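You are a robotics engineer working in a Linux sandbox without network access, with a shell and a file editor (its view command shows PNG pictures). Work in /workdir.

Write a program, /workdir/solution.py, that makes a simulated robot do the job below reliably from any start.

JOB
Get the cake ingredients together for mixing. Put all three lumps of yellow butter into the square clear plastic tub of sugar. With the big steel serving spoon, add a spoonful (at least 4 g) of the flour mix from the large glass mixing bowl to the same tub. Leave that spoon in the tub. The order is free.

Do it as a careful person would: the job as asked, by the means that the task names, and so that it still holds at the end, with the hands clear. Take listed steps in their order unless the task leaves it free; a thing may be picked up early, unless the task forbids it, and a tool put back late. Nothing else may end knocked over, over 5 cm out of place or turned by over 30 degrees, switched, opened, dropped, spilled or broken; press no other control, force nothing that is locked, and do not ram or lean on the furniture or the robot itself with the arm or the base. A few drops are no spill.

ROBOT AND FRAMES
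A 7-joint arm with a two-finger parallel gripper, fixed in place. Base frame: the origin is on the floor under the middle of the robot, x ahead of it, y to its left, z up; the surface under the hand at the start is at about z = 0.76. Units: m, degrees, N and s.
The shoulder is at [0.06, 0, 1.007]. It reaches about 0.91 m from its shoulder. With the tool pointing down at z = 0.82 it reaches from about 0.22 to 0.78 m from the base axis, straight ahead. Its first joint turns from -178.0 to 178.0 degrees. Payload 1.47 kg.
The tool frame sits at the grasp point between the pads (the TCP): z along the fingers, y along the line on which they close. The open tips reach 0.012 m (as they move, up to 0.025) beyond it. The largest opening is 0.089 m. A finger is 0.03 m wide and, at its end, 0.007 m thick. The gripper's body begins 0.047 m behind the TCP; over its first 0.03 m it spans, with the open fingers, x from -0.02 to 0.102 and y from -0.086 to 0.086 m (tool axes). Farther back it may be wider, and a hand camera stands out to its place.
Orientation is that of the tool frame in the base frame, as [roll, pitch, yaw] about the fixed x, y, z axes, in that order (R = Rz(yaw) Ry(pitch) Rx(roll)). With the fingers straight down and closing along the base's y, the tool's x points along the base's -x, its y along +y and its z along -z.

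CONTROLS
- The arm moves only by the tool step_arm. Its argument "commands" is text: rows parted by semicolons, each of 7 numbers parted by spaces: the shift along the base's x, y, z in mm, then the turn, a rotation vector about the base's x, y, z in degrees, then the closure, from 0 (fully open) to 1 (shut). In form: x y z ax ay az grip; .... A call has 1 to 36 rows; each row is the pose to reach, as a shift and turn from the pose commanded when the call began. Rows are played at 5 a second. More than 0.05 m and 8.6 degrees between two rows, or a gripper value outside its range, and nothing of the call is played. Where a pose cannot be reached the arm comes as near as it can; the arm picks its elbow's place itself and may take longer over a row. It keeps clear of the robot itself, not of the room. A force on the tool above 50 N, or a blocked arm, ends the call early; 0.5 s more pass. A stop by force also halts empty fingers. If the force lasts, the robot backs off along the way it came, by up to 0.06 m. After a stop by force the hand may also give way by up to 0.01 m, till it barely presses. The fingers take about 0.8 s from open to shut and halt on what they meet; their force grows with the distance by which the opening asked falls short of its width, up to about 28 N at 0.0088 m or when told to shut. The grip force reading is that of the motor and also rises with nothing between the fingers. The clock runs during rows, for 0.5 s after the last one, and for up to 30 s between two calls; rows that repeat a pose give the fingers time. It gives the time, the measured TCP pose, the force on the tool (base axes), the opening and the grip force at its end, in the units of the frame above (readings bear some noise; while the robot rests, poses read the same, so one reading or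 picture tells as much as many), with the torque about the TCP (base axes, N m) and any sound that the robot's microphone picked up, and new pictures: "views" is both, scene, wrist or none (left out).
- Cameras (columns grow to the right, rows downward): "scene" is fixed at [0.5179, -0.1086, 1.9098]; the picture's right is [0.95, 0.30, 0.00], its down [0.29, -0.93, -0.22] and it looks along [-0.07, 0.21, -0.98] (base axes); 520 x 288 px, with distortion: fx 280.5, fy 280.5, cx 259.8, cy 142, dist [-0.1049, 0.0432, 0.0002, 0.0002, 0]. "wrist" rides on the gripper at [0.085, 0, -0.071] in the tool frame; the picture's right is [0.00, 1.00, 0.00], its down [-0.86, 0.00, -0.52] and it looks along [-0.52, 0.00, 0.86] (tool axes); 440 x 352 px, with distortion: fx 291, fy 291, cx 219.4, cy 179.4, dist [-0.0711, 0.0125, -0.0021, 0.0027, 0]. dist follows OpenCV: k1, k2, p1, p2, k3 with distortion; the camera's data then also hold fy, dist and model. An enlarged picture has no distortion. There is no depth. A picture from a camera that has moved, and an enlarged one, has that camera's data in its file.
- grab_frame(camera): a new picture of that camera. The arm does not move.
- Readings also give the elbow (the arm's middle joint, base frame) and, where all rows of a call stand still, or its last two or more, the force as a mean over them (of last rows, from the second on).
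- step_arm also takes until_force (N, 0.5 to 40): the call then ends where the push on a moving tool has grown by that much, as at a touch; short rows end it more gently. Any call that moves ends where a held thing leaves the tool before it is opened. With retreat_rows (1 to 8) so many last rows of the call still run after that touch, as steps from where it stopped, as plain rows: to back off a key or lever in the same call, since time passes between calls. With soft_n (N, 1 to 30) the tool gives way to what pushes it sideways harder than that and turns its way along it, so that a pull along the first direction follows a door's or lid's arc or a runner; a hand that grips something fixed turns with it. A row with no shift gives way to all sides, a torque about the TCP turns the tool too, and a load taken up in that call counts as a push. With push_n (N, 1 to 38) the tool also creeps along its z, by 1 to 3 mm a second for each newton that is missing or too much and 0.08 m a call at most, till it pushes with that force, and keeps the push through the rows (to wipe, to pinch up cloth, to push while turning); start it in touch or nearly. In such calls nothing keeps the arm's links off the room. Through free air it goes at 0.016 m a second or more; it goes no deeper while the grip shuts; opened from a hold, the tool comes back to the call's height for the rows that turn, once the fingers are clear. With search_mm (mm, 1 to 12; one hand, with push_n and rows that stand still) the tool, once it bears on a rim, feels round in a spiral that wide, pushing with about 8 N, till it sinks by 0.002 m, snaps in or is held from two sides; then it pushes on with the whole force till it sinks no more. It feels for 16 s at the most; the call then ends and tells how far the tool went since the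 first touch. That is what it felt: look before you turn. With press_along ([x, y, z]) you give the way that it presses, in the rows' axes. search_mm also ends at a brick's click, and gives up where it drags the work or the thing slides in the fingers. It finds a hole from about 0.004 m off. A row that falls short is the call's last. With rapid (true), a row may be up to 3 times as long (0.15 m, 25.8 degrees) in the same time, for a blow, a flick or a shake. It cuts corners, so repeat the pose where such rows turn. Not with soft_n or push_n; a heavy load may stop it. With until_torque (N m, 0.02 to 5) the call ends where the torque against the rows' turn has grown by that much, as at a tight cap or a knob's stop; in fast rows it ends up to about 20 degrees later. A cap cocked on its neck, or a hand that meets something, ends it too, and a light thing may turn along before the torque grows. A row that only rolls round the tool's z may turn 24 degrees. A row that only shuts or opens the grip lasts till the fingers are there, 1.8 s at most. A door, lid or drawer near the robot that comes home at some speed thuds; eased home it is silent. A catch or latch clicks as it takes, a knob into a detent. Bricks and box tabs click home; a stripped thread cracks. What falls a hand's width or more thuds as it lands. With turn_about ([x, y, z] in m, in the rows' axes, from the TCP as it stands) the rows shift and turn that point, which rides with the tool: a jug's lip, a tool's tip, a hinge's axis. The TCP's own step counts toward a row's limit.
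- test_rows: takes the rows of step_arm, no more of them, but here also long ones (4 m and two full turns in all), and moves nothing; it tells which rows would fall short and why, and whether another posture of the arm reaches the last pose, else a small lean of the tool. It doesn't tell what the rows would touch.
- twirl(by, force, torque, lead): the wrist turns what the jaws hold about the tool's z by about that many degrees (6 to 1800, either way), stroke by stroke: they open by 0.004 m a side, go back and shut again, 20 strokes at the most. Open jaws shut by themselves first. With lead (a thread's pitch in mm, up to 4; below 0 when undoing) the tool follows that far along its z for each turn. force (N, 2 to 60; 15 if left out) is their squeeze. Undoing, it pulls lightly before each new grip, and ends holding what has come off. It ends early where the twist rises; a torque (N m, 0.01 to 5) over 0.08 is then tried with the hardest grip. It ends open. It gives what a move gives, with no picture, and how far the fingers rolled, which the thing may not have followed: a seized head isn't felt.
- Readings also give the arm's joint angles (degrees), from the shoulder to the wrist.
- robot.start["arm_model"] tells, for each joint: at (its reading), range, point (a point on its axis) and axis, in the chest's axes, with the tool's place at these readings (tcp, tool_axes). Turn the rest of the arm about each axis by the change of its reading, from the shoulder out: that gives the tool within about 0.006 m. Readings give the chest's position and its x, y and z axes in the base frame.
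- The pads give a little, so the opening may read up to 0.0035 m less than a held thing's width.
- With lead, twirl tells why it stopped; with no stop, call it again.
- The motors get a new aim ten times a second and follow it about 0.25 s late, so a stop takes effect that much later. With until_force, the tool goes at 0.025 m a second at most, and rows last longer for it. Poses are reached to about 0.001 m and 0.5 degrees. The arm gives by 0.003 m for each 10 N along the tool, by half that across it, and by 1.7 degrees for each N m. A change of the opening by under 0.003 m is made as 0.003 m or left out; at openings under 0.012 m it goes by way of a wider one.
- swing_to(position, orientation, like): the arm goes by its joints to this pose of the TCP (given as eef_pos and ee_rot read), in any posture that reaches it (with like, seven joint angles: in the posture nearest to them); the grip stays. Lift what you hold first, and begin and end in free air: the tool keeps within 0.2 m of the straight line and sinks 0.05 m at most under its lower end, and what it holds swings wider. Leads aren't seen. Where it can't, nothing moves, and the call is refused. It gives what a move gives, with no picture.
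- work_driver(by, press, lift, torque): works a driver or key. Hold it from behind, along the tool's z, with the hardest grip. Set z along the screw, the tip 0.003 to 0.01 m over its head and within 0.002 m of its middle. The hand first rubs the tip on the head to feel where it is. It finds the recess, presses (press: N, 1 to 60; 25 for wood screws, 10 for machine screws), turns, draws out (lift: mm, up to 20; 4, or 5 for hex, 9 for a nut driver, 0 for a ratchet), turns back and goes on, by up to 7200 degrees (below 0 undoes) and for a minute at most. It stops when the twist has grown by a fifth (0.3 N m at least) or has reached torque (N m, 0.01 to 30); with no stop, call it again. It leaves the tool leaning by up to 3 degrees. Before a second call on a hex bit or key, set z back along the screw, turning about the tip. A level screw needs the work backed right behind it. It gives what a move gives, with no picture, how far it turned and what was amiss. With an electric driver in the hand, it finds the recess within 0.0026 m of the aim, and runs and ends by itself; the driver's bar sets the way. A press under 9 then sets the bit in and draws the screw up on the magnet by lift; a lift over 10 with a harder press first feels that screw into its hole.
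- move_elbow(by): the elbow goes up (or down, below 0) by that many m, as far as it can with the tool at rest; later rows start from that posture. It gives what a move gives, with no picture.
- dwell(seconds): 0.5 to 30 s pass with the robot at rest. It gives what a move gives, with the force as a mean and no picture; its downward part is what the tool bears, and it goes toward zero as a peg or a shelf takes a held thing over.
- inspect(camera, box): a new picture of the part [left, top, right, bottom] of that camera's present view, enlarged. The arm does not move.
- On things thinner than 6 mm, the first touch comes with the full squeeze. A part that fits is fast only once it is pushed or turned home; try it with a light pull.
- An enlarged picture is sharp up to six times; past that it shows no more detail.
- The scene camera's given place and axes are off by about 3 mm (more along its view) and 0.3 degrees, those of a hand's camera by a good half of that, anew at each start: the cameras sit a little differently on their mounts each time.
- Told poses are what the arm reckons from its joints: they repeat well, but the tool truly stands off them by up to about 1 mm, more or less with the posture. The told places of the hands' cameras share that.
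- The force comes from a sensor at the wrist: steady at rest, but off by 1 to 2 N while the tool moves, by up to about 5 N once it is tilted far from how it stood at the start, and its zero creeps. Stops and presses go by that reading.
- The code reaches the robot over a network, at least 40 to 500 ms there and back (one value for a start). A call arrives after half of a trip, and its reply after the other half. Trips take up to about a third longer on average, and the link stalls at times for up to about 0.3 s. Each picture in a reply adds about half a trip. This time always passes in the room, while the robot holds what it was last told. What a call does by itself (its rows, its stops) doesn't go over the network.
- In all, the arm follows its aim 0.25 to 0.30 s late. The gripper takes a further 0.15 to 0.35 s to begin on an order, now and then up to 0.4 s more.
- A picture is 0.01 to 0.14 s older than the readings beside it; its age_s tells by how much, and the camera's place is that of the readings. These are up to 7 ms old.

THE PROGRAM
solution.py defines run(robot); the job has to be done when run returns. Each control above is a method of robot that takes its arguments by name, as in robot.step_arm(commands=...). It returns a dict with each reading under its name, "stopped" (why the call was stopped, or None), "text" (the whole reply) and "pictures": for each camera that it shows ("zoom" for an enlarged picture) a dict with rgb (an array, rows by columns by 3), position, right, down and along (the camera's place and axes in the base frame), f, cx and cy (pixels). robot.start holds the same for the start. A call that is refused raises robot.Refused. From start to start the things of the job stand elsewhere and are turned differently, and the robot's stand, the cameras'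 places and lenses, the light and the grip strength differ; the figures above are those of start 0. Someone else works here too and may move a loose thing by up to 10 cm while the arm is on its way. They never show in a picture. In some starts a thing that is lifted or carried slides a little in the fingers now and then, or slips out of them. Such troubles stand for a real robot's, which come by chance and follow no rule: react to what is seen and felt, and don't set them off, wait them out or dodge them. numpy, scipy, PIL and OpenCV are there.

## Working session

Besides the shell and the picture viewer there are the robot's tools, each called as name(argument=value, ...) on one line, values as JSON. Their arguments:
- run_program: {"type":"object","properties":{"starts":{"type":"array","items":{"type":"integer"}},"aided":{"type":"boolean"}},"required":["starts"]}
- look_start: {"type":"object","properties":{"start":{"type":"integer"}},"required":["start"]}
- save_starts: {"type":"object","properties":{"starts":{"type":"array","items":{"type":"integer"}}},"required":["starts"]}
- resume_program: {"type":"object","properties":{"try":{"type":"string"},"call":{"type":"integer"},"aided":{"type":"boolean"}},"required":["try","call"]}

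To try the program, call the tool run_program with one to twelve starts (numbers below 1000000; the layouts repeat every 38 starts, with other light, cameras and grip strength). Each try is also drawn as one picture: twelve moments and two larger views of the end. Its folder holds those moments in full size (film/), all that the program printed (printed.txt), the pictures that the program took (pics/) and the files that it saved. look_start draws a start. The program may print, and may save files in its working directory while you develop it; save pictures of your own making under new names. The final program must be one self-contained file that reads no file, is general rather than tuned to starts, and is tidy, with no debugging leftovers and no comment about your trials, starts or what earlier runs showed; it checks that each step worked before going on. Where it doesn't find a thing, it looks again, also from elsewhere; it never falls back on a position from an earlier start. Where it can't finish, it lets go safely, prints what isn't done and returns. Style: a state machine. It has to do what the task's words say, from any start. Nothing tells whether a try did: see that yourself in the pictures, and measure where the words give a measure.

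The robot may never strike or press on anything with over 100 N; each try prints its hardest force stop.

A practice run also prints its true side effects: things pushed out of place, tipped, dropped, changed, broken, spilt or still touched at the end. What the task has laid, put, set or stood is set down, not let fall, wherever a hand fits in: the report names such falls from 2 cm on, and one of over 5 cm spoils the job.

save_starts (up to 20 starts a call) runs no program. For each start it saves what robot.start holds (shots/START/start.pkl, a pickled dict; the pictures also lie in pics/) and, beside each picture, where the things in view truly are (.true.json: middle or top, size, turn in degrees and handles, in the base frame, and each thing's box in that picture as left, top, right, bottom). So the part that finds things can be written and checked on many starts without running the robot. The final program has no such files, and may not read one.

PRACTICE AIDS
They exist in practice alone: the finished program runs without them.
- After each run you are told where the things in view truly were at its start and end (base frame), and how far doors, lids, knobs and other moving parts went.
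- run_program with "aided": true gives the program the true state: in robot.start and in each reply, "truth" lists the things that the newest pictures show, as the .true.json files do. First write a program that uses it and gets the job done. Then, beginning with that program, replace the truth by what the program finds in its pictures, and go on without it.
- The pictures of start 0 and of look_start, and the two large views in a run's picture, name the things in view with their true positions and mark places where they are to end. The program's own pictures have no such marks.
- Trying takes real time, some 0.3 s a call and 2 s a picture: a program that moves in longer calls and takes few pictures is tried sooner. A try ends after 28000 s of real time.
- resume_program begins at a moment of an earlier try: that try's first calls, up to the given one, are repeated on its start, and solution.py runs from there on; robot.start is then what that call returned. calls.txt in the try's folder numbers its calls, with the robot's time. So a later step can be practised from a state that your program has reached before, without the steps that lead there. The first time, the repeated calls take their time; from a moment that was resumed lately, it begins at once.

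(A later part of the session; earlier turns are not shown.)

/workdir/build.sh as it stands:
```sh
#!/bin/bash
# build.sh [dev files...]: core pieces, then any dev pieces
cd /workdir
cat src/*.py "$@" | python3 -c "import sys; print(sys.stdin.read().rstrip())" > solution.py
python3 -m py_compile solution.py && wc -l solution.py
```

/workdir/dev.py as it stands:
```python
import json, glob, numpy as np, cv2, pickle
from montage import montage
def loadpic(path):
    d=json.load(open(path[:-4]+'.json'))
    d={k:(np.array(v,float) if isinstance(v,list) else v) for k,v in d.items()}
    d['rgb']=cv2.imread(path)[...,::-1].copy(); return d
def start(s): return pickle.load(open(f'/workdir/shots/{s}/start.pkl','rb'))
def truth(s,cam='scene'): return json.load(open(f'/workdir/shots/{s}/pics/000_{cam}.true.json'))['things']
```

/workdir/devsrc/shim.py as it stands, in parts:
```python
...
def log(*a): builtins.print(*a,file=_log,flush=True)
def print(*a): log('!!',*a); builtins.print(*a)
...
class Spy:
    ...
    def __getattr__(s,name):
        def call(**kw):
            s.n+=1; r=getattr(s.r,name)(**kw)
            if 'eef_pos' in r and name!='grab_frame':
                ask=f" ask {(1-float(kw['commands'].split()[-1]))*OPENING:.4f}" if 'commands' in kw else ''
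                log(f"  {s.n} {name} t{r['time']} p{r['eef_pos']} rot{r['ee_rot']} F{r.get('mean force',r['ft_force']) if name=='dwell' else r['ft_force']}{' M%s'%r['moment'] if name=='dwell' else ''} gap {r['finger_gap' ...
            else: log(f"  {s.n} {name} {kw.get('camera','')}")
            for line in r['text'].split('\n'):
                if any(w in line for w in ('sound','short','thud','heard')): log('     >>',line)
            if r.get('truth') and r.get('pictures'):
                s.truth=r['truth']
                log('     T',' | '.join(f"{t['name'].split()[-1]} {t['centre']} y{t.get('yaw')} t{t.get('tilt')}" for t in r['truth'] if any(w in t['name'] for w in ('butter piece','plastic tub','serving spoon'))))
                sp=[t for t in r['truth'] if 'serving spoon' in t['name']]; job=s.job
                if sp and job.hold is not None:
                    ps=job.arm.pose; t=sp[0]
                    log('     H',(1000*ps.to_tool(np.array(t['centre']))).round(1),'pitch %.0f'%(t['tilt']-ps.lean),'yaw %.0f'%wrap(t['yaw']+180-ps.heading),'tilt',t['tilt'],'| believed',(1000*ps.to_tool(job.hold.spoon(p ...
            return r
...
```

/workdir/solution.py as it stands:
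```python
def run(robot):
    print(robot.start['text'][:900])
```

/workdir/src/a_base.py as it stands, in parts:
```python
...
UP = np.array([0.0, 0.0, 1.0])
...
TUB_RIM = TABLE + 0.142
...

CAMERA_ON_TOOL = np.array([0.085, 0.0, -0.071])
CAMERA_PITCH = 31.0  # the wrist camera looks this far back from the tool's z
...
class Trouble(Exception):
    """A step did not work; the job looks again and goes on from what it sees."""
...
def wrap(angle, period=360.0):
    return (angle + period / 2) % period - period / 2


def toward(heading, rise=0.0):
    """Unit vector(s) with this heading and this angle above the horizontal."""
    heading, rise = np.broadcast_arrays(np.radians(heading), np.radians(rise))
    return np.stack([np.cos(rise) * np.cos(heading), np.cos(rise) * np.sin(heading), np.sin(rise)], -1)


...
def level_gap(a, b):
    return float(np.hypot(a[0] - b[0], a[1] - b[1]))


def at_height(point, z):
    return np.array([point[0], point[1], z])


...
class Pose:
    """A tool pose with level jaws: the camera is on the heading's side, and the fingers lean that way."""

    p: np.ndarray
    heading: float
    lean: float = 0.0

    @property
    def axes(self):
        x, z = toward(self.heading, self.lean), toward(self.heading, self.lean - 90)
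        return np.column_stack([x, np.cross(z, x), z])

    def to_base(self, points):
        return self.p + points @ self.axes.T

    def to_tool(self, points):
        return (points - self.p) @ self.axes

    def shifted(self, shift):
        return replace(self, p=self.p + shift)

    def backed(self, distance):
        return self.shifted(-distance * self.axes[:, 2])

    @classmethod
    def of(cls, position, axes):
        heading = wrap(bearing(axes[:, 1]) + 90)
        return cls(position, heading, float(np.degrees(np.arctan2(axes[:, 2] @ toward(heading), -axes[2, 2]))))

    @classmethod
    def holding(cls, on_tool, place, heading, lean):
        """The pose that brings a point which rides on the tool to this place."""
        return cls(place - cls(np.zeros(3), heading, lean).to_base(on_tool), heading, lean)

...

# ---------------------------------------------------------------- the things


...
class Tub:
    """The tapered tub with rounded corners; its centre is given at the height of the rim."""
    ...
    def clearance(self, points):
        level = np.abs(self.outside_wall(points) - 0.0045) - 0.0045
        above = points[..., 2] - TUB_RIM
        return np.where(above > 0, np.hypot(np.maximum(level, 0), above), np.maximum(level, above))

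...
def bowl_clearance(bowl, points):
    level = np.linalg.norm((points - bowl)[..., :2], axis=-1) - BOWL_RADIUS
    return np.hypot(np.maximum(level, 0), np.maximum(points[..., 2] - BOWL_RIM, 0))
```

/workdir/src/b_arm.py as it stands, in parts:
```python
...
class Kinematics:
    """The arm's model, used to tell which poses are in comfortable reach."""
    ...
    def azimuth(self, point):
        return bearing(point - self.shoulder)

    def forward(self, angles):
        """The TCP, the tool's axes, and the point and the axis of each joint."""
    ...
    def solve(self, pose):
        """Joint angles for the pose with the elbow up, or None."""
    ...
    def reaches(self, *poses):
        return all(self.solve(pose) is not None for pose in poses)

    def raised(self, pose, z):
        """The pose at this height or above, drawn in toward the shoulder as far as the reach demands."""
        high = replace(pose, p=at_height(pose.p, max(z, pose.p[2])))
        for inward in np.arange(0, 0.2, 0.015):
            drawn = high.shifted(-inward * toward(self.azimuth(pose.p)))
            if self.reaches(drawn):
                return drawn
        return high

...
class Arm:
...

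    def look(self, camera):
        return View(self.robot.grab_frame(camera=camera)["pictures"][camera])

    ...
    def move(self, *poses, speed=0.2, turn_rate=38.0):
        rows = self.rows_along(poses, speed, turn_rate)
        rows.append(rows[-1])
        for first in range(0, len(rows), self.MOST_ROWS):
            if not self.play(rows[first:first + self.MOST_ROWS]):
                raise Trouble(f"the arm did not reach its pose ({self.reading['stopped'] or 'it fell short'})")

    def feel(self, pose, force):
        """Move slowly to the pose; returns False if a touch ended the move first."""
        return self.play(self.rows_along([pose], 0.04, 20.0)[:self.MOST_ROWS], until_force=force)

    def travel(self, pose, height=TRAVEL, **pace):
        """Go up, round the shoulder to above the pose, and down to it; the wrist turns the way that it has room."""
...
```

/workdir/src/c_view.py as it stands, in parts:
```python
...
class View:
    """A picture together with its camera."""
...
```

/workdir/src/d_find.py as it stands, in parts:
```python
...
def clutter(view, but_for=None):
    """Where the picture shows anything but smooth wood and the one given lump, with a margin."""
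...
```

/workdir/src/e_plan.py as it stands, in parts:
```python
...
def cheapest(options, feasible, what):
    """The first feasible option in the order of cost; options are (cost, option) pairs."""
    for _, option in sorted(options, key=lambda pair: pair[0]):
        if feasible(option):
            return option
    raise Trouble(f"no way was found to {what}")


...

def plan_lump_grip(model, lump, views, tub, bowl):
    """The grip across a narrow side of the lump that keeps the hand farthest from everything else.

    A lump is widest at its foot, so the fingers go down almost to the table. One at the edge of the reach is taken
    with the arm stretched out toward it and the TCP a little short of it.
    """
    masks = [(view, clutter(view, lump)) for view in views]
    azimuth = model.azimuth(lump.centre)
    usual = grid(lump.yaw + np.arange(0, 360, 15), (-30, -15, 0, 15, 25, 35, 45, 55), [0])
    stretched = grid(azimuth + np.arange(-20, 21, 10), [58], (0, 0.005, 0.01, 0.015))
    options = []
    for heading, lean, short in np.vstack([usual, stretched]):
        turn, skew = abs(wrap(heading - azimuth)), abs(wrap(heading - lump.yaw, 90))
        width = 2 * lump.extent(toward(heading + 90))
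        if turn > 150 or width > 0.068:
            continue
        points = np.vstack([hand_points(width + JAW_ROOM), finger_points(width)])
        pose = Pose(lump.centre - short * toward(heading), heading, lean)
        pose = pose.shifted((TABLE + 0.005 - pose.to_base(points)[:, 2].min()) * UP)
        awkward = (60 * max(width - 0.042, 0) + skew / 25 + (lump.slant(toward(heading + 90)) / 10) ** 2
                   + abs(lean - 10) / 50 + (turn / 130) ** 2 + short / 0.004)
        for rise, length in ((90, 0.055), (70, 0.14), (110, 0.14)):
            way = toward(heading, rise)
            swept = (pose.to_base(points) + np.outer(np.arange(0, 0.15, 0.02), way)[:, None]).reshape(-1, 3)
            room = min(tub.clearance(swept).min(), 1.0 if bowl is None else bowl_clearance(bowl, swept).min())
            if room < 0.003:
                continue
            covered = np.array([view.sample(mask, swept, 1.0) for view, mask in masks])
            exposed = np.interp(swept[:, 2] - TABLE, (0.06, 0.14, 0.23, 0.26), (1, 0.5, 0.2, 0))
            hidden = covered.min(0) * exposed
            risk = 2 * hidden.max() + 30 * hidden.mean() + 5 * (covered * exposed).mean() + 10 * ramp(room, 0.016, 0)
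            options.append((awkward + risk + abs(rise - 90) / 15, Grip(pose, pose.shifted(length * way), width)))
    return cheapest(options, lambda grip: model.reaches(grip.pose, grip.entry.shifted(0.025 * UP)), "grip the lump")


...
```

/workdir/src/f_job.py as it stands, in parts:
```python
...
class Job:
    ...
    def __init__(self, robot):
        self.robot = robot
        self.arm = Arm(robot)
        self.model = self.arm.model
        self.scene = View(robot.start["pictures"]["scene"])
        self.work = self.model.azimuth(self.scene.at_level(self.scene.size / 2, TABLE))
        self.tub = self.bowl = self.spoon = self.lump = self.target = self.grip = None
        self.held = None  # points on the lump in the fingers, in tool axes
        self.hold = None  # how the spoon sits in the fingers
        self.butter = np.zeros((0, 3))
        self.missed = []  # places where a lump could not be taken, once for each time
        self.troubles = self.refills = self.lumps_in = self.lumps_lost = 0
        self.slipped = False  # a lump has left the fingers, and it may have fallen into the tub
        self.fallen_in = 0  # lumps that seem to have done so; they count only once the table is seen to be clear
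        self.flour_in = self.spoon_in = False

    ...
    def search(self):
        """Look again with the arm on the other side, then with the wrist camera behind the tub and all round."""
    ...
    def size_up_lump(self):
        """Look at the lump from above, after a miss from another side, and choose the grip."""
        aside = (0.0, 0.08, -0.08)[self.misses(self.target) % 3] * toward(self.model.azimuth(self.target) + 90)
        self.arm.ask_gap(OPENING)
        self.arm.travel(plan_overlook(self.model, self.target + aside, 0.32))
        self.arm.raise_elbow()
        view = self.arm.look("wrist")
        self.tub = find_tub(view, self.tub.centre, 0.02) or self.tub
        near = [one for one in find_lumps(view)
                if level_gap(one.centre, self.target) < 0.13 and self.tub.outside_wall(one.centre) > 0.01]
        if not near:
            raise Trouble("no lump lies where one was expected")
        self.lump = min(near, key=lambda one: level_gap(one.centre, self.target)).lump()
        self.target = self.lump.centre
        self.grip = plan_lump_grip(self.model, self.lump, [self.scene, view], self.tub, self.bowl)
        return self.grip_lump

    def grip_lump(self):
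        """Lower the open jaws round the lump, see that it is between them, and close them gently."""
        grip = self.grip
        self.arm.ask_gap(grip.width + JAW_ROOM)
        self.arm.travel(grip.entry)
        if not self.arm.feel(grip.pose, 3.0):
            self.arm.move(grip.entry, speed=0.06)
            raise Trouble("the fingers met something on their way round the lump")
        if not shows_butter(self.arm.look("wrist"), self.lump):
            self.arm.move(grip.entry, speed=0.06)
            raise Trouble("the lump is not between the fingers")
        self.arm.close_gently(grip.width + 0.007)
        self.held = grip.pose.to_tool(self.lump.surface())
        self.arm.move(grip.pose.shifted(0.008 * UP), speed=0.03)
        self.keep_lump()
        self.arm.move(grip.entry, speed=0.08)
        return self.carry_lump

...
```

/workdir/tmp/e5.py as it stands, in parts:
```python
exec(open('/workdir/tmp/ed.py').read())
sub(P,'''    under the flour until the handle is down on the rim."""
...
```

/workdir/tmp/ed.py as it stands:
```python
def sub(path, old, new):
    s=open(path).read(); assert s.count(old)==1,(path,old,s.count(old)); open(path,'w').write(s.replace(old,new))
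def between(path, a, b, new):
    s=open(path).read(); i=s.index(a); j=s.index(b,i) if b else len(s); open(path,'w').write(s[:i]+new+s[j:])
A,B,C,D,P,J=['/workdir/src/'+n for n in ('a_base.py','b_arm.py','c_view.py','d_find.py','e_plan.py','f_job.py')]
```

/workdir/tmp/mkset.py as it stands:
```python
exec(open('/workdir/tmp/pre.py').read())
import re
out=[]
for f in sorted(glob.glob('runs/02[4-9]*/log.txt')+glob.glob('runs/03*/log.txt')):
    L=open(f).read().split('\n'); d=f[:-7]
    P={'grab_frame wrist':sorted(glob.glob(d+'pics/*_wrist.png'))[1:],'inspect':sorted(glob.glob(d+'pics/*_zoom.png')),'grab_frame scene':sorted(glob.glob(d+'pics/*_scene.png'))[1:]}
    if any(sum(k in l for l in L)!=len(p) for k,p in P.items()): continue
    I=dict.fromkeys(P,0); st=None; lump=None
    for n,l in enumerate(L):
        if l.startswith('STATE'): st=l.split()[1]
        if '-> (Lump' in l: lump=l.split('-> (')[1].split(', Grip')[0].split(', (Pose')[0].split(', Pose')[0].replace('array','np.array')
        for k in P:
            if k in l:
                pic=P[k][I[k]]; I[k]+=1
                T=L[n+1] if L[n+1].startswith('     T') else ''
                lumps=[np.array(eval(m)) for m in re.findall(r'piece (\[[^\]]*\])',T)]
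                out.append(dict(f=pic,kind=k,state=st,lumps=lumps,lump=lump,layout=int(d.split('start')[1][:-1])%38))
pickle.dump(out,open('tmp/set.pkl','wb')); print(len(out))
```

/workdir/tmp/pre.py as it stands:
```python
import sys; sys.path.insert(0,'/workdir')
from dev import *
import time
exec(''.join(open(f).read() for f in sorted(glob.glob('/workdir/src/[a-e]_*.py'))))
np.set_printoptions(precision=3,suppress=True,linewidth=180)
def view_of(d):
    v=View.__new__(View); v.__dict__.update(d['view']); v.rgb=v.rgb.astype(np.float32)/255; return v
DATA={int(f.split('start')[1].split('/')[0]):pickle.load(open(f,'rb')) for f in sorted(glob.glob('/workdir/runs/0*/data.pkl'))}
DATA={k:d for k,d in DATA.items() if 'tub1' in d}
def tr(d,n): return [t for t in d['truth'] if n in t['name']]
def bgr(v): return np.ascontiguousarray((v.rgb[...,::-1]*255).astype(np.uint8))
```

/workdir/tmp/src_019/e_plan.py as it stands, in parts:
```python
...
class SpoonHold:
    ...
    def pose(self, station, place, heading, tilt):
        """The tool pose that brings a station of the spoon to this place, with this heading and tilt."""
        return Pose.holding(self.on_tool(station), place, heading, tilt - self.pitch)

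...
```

```bash
cd /workdir && ./build.sh devsrc/shim.py && cat > tmp/t_wrist.py <<'E'
exec(open('/workdir/tmp/pre.py').read())
model=Kinematics(pickle.load(open('shots/5/start.pkl','rb')))
tub=Tub(np.array([0.532,0.201,TUB_RIM]),-45)
for q in ([52.5,53.9,-34.6,91.8,-28.4,5.6,72.7],[66.4,62.9,-52.2,91.1,-32.6,4.1,94.9],[0,40,0,80,0,30,0]):
    tcp,tool,pts,ax=model.forward(np.array(q,float)); print('tcp',tcp); 
    for i in range(3,7): print('  j',i+1,pts[i],'tool',(pts[i]-tcp)@tool,'axis',ax[i]@tool,'tubclear %.3f'%tub.clearance(pts[i]))
    line=tcp-np.outer(np.arange(0.1,0.36,0.02),tool[:,2]); print('  axis clear',tub.clearance(line))
    line=np.linspace(pts[5],pts[6],5); print('  j6-j7',tub.clearance(line))
    line=pts[5]+np.outer(np.linspace(-0.06,0.06,7),ax[5]); print('  j6 axis',tub.clearance(line))
    line=pts[5]-np.outer(np.linspace(0,0.25,6),ax[4]*np.sign(ax[4]@(pts[5]-pts[3]))); print('  forearm',tub.clearance(line))
E
python3 tmp/t_wrist.py
```

```text
1592 solution.py
tcp [0.73  0.299 0.796]
  j 4 [0.243 0.19  1.145] tool [-0.087  0.158 -0.581] axis [-0.7   -0.713 -0.046] tubclear 0.323
  j 5 [0.533 0.246 0.955] tool [-0.022  0.073 -0.247] axis [ 0.029 -0.092  0.995] tubclear 0.058
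  j 6 [0.533 0.246 0.955] tool [-0.022  0.073 -0.247] axis [-0.955 -0.297  0.   ] tubclear 0.058
  j 7 [0.625 0.309 0.903] tool [ 0.    0.   -0.15] axis [-0.     0.001  1.   ] tubclear 0.078
  axis clear [0.103 0.093 0.083 0.074 0.068 0.066 0.07  0.077 0.088 0.101 0.115 0.13  0.145]
  j6-j7 [0.058 0.04  0.036 0.053 0.078]
  j6 axis [0.094 0.081 0.069 0.058 0.041 0.026 0.016]
  forearm [0.058 0.087 0.123 0.162 0.204 0.25 ]
tcp [0.735 0.312 0.816]
  j 4 [0.208 0.236 1.112] tool [-0.027  0.168 -0.584] axis [-0.886 -0.463 -0.038] tubclear 0.326
  j 5 [0.521 0.273 0.957] tool [ 0.007  0.076 -0.247] axis [-0.006 -0.07   0.997] tubclear 0.055
  j 6 [0.521 0.273 0.957] tool [ 0.007  0.076 -0.247] axis [-0.996  0.086 -0.   ] tubclear 0.055
  j 7 [0.612 0.333 0.9  ] tool [ 0.    0.   -0.15] axis [-0.     0.001  1.   ] tubclear 0.086
  axis clear [0.112 0.102 0.091 0.082 0.076 0.075 0.077 0.084 0.093 0.104 0.118 0.132 0.148]
  j6-j7 [0.055 0.042 0.043 0.061 0.086]
  j6 axis [0.105 0.088 0.071 0.055 0.038 0.024 0.02 ]
  forearm [0.055 0.087 0.125 0.165 0.208 0.253]
tcp [ 0.813 -0.     0.918]
  j 4 [ 0.288 -0.     1.198] tool [-0.314  0.    -0.505] axis [-0.001 -1.     0.001] tubclear 0.388
  j 5 [ 0.624 -0.     1.094] tool [-0.076  0.    -0.247] axis [0.5   0.    0.866] tubclear 0.243
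  j 6 [ 0.624 -0.     1.094] tool [-0.076  0.    -0.247] axis [-0.001 -1.     0.001] tubclear 0.243
  j 7 [ 0.738 -0.     1.048] tool [ 0.    0.   -0.15] axis [-0.     0.001  1.   ] tubclear 0.267
  axis clear [0.262 0.263 0.265 0.269 0.274 0.28  0.287 0.295 0.304 0.314 0.325 0.336 0.349]
  j6-j7 [0.243 0.245 0.25  0.258 0.267]
  j6 axis [0.279 0.266 0.254 0.243 0.233 0.224 0.217]
  forearm [0.243 0.254 0.272 0.296 0.326 0.359]
```

View /workdir/runs/037_start157/film.png

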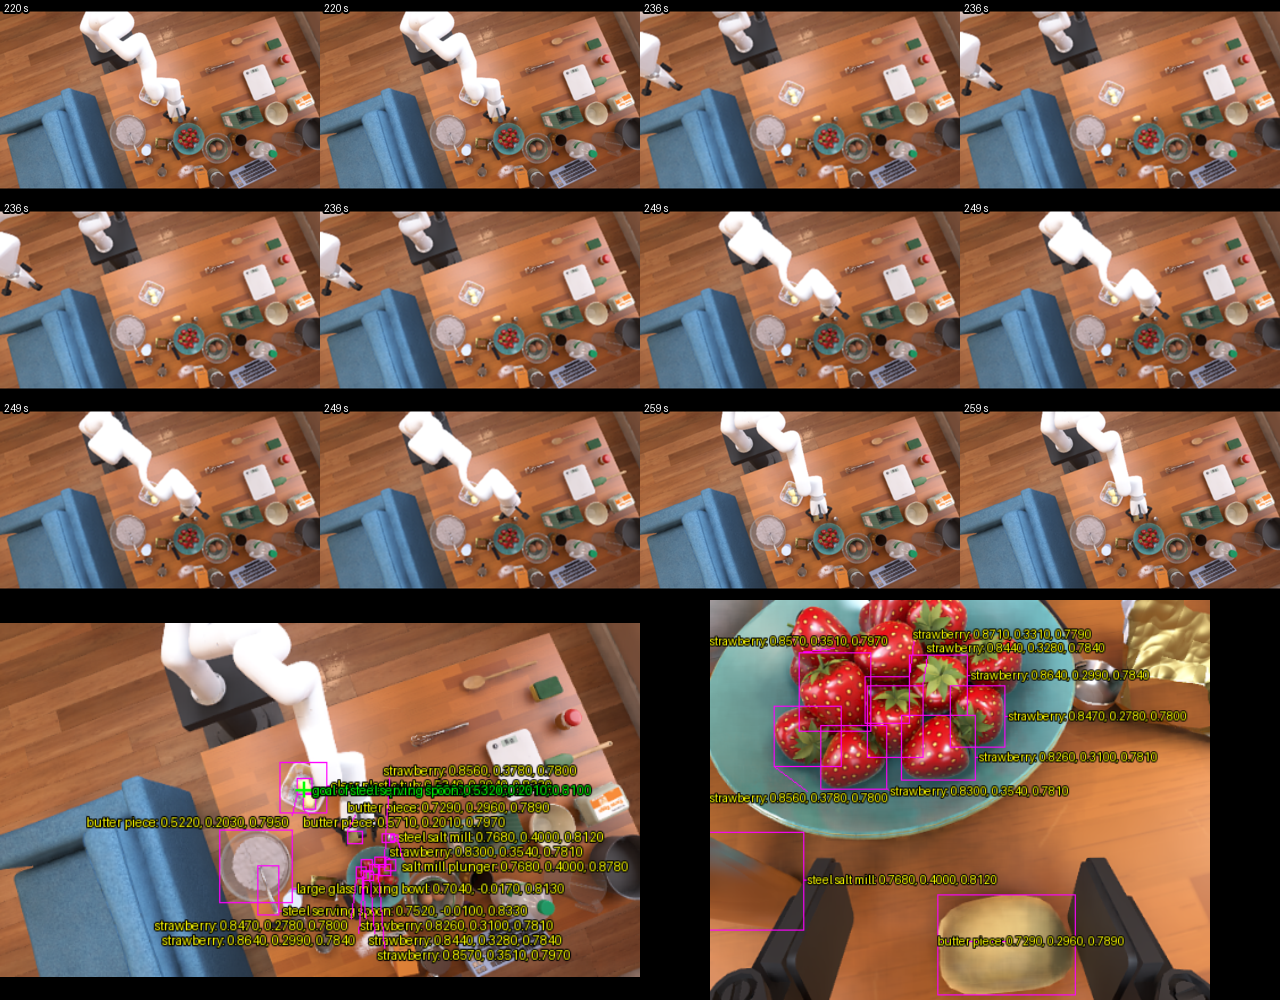

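```bash
cd /workdir && cp src/e_plan.py tmp/e_plan_old.py && python3 - <<'E'
exec(open('tmp/ed.py').read())
sub(A,'''# ---------------------------------------------------------------- the things
''','''def wrist_points():
    """Where the middle of the wrist may be: it stands off the tool's z, on whichever side the arm chooses."""
    return 0.076 * toward(np.arange(0, 360, 30)) + [0, 0, -0.247]


# ---------------------------------------------------------------- the things
''')
sub(A,'''CAMERA_ON_TOOL =''','''ARM_RADIUS = 0.06  # of the wrist and the forearm
CAMERA_ON_TOOL =''')
sub(B,'''    def raised(self, pose, z):''','''    def forearm(self, pose):
        """Points from the elbow to the wrist, for a pose that is in reach."""
        points = self.forward(self.solve(pose))[2]
        return np.linspace(points[3], points[5], 20)

    def raised(self, pose, z):''')
sub(P,'''    """The grip across a narrow side of the lump that keeps the hand farthest from everything else.
''','''    """The grip across a narrow side of the lump that keeps the hand and the arm farthest from everything else.
''')
sub(P,'''    masks = [(view, clutter(view, lump)) for view in views]
''','''    def room_round(points):
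        return min(tub.clearance(points).min(), 1.0 if bowl is None else bowl_clearance(bowl, points).min())

    def feasible(grip):
        return (model.reaches(grip.pose, grip.entry.shifted(0.025 * UP))
                and room_round(model.forearm(grip.pose)) > ARM_RADIUS)

    masks = [(view, clutter(view, lump)) for view in views]
''')
sub(P,'''            swept = (pose.to_base(points) + np.outer(np.arange(0, 0.15, 0.02), way)[:, None]).reshape(-1, 3)
            room = min(tub.clearance(swept).min(), 1.0 if bowl is None else bowl_clearance(bowl, swept).min())
            if room < 0.003:
                continue
''','''            path = np.outer(np.arange(0, 0.15, 0.02), way)[:, None]
            hand, wrist = ((pose.to_base(part) + path).reshape(-1, 3) for part in (points, wrist_points()))
            room = min(room_round(hand), room_round(wrist) - ARM_RADIUS)
            if room < 0.003:
                continue
            swept = np.vstack([hand, wrist - 0.7 * ARM_RADIUS * UP])
''')
sub(P,'''    return cheapest(options, lambda grip: model.reaches(grip.pose, grip.entry.shifted(0.025 * UP)), "grip the lump")''','''    return cheapest(options, feasible, "grip the lump")''')
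sub('devsrc/shim.py',"('sound','short','thud','heard')","('sound','short','thud','heard','leant','hardest')")
sub('devsrc/shim.py',"""log('     >>',line)
""","""log('     >>',line)
                if 'leant' in line: builtins.print('LEANT',s.n,line)
""")
E
cat > tmp/t_past.py <<'E'
exec(open('/workdir/tmp/pre.py').read())
import re
model=Kinematics(pickle.load(open('shots/5/start.pkl','rb')))
out=[]
for f in sorted(glob.glob('runs/02[4-9]*/log.txt')+glob.glob('runs/03*/log.txt')):
    s=int(f.split('start')[1].split('/')[0]); T=truth(s%38); t=[x for x in T if 'plastic tub' in x['name']][0]; tub=Tub(at_height(t['centre'],TUB_RIM),t['yaw'])
    bowl=np.array([x for x in T if 'glass mixing' in x['name']][0]['centre']); best={}; st=None
    for l in open(f):
        if l.startswith('STATE'): st=l.split()[1]
        m=re.search(r' q(\[[^\]]*\])',l)
        if m:
            p=model.forward(np.array(eval(m.group(1)),float))[2]; line=np.linspace(p[3],p[5],20)
            c=min(tub.clearance(line).min(),bowl_clearance(bowl,line).min()); best[st]=min(best.get(st,1),c)
    out+=[(round(float(c),3),k,f[5:17]) for k,c in best.items()]
print(sorted(out)[:25])
E
python3 tmp/t_past.py
cat > tmp/t_plans.py <<'E'
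exec(open('/workdir/tmp/pre.py').read())
from multiprocessing import Pool
old={}; exec(''.join(open(f).read() for f in sorted(glob.glob('src/[a-d]_*.py')))+open('tmp/e_plan_old.py').read(),old)
model=Kinematics(pickle.load(open('shots/5/start.pkl','rb')))
S=pickle.load(open('tmp/set.pkl','rb')); jobs={}; scene=None; prev=None
for o in S:
    if o['kind']=='grab_frame scene': scene=o['f']
    if o['state']=='size_up_lump': prev=o['f']
    if o['state']=='grip_lump':
        l=eval(o['lump']); jobs[(o['layout'],round(l.centre[0]/0.02),round(l.centre[1]/0.02))]=(scene,prev,o['lump'],o['layout'])
def one(j):
    sc,w,l,k=j; l=eval(l); T=truth(k); t=[x for x in T if 'plastic tub' in x['name']][0]; tub=Tub(at_height(t['centre'],TUB_RIM),t['yaw'])
    bowl=np.array([x for x in T if 'glass mixing' in x['name']][0]['centre']); views=[View(loadpic(sc)),View(loadpic(w))]; r=[w[5:17],l.centre.round(2).tolist()]
    for fn in (old['plan_lump_grip'],plan_lump_grip):
        try:
            g=fn(model,l,views,tub,bowl); r.append((round(wrap(g.pose.heading-model.azimuth(l.centre))),round(g.pose.lean),round(float(g.width),3),round(float(tub.clearance(g.pose.to_base(wrist_points())).min()),3)))
        except Exception as e: r.append(str(e))
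    return r
if __name__=='__main__':
    with Pool(2) as p: R=p.map(one,list(jobs.values()))
    print(len(R))
    for r in R:
        if r[2]!=r[3]: print(r)
E
python3 tmp/mkset.py; time python3 tmp/t_plans.py
```

```text
[(0.057, 'grip_lump', '035_start157'), (0.059, 'grip_lump', '030_start124'), (0.063, 'grip_lump', '028_start106'), (0.075, 'grip_lump', '030_start122'), (0.101, 'grip_lump', '024_start107'), (0.102, 'grip_lump', '024_start106'), (0.102, 'grip_lump', '028_start111'), (0.104, 'recover', '028_start106'), (0.107, 'grip_lump', '030_start128'), (0.11, 'grip_lump', '030_start121'), (0.111, 'grip_lump', '030_start118'), (0.111, 'grip_lump', '030_start119'), (0.111, 'recover', '024_start107'), (0.113, 'grip_lump', '028_start114'), (0.114, 'grip_lump', '033_start147'), (0.117, 'grip_lump', '024_start101'), (0.117, 'recover', '024_start101'), (0.119, 'grip_lump', '033_start144'), (0.125, 'grip_lump', '030_start125'), (0.126, 'grip_lump', '028_start116'), (0.129, 'grip_lump', '028_start112'), (0.132, 'grip_lump', '033_start149'), (0.134, 'grip_lump', '032_start133'), (0.139, 'grip_lump', '032_start130'), (0.141, 'grip_lump', '028_start109')]
2414
154
['024_start101', [0.67, 0.4, 0.78], (-75, 35, 0.038, 0.249), (-15, 15, 0.042, 0.167)]
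['033_start139', [0.46, 0.48, 0.78], (23, 35, 0.036, 0.096), (23, 15, 0.036, 0.18)]
['033_start139', [0.35, 0.32, 0.79], (12, 25, 0.036, 0.134), (12, 15, 0.036, 0.141)]
['032_start140', [0.5, 0.37, 0.79], (-48, 25, 0.04, 0.184), (-48, 35, 0.04, 0.204)]
['032_start140', [0.4, 0.08, 0.78], (-11, 15, 0.04, 0.211), (-11, 0, 0.04, 0.162)]
['024_start102', [0.49, 0.08, 0.78], (9, 25, 0.04, 0.186), (-81, 0, 0.038, 0.135)]
['033_start142', [0.55, 0.56, 0.79], (32, 35, 0.053, 0.085), (32, 15, 0.053, 0.168)]
['024_start104', [0.42, 0.4, 0.79], (4, 0, 0.04, 0.164), (4, 15, 0.04, 0.163)]
['024_start107', [0.23, 0.78, 0.79], (-52, 45, 0.053, 0.183), (-52, 55, 0.053, 0.193)]
['024_start97/', [0.37, 0.24, 0.78], (7, 0, 0.04, 0.153), (7, -15, 0.04, 0.154)]
['032_start135', [0.62, 0.31, 0.79], (-87, 15, 0.036, 0.198), (-87, 0, 0.036, 0.163)]
['028_start106', [0.72, 0.22, 0.79], (-20, 58, 0.054, 0.034), (-25, 15, 0.054, 0.152)]
['033_start148', [0.6, 0.41, 0.78], (-67, 0, 0.038, 0.19), (23, 15, 0.04, 0.152)]
['028_start111', [0.33, 0.2, 0.78], (78, 25, 0.039, 0.084), (-12, 0, 0.041, 0.155)]
['033_start149', [0.59, 0.21, 0.79], (24, 35, 0.035, 0.052), (24, 15, 0.035, 0.112)]
['028_start112', [0.52, 0.33, 0.78], (28, 15, 0.04, 0.113), (28, 0, 0.04, 0.16)]
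['028_start114', [0.68, 0.54, 0.79], (42, 45, 0.054, 0.084), (27, 45, 0.054, 0.089)]
['028_start114', [0.44, 0.21, 0.78], (2, 15, 0.037, 0.16), (2, 0, 0.037, 0.136)]
['028_start116', [0.32, 0.28, 0.79], (-23, -30, 0.036, 0.09), (-23, -15, 0.036, 0.121)]
['028_start116', [0.56, 0.41, 0.78], (78, 0, 0.041, 0.16), (-12, 15, 0.04, 0.125)]
['029_start113', [0.64, -0.61, 0.79], (40, 55, 0.053, 0.107), (25, 45, 0.053, 0.136)]
['030_start118', [0.63, 0.41, 0.78], (-69, 15, 0.044, 0.203), (21, 25, 0.035, 0.095)]
['035_start157', [0.73, 0.3, 0.79], (-30, 45, 0.053, 0.024), (-30, 25, 0.053, 0.088)]
['030_start122', [0.66, 0.2, 0.78], (19, 35, 0.042, 0.07), (19, 25, 0.042, 0.093)]
['030_start124', [0.69, 0.3, 0.79], (-5, 35, 0.036, 0.054), (-5, 25, 0.036, 0.084)]
['030_start124', [0.53, 0.47, 0.78], (35, 35, 0.039, 0.052), (35, 25, 0.039, 0.092)]
['030_start125', [0.39, 0.33, 0.78], (2, 15, 0.037, 0.176), (2, 0, 0.037, 0.153)]
['030_start126', [0.58, 0.41, 0.78], (-22, 25, 0.043, 0.192), (68, 15, 0.038, 0.152)]
['030_start126', [0.44, 0.15, 0.78], (26, 15, 0.042, 0.148), (26, 0, 0.042, 0.136)]
['030_start127', [0.66, 0.34, 0.79], (-30, 15, 0.039, 0.141), (-30, 0, 0.039, 0.157)]
['032_start130', [0.33, 0.21, 0.78], (-47, -30, 0.038, 0.084), (-47, -15, 0.038, 0.117)]
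['032_start130', [0.49, 0.37, 0.79], (39, 35, 0.035, 0.065), (39, 25, 0.035, 0.11)]
['032_start133', [0.47, 0.26, 0.78], (-48, 35, 0.041, 0.137), (42, 0, 0.035, 0.135)]
['033_start134', [0.65, 0.42, 0.78], (116, -15, 0.044, 0.191), (-64, 35, 0.044, 0.192)]
real	2m53.530s
user	5m29.937s
sys	0m2.627s
```

```bash
cd /workdir && python3 - <<'E'
exec(open('tmp/ed.py').read())
sub(P,"def plan_lump_grip(model, lump, views, tub, bowl):","def plan_lump_grip(model, lump, views, tub, bowl, blocked):")
sub(P,'''    with the arm stretched out toward it and the TCP a little short of it.
''','''    with the arm stretched out toward it and the TCP a little short of it. Grips like the blocked poses come last.
''')
sub(P,'''                   + abs(lean - 10) / 50 + (turn / 130) ** 2 + short / 0.004)
''','''                   + abs(lean - 10) / 50 + (turn / 130) ** 2 + short / 0.004 + 4 * sum(map(pose.is_like, blocked)))
''')
sub(A,'''    @classmethod
    def of(cls, position, axes):''','''    def is_like(self, other):
        turn = np.hypot(wrap(self.heading - other.heading), self.lean - other.lean)
        return bool(level_gap(self.p, other.p) < 0.015 and turn < 20)

    @classmethod
    def of(cls, position, axes):''')
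sub(J,'''[self.scene, view], self.tub, self.bowl)''','''[self.scene, view], self.tub, self.bowl, self.blocked)''')
sub(J,'''        self.troubles = self.refills''','''        self.blocked = []  # poses round a lump that the hand did not get to
        self.troubles = self.refills''')
sub(J,'''        self.arm.travel(grip.entry)
        if not self.arm.feel(grip.pose, 3.0):
            self.arm.move(grip.entry, speed=0.06)
            raise Trouble("the fingers met something on their way round the lump")
''','''        self.blocked.append(grip.pose)
        self.arm.travel(grip.entry)
        if not self.arm.feel(grip.pose, 3.0) or self.arm.leant:
            self.arm.move(grip.entry, speed=0.06)
            raise Trouble("something was in the way as the fingers went round the lump")
        self.blocked.pop()
''')
sub(B,'''    def look(self, camera):''','''    @property
    def leant(self):
        """Whether a link of the arm touched something in the last move."""
        return "leant on" in self.reading["text"]

    def look(self, camera):''')
E
./build.sh devsrc/shim.py; awk 'length>120' src/*.py
```

```text
1625 solution.py
```

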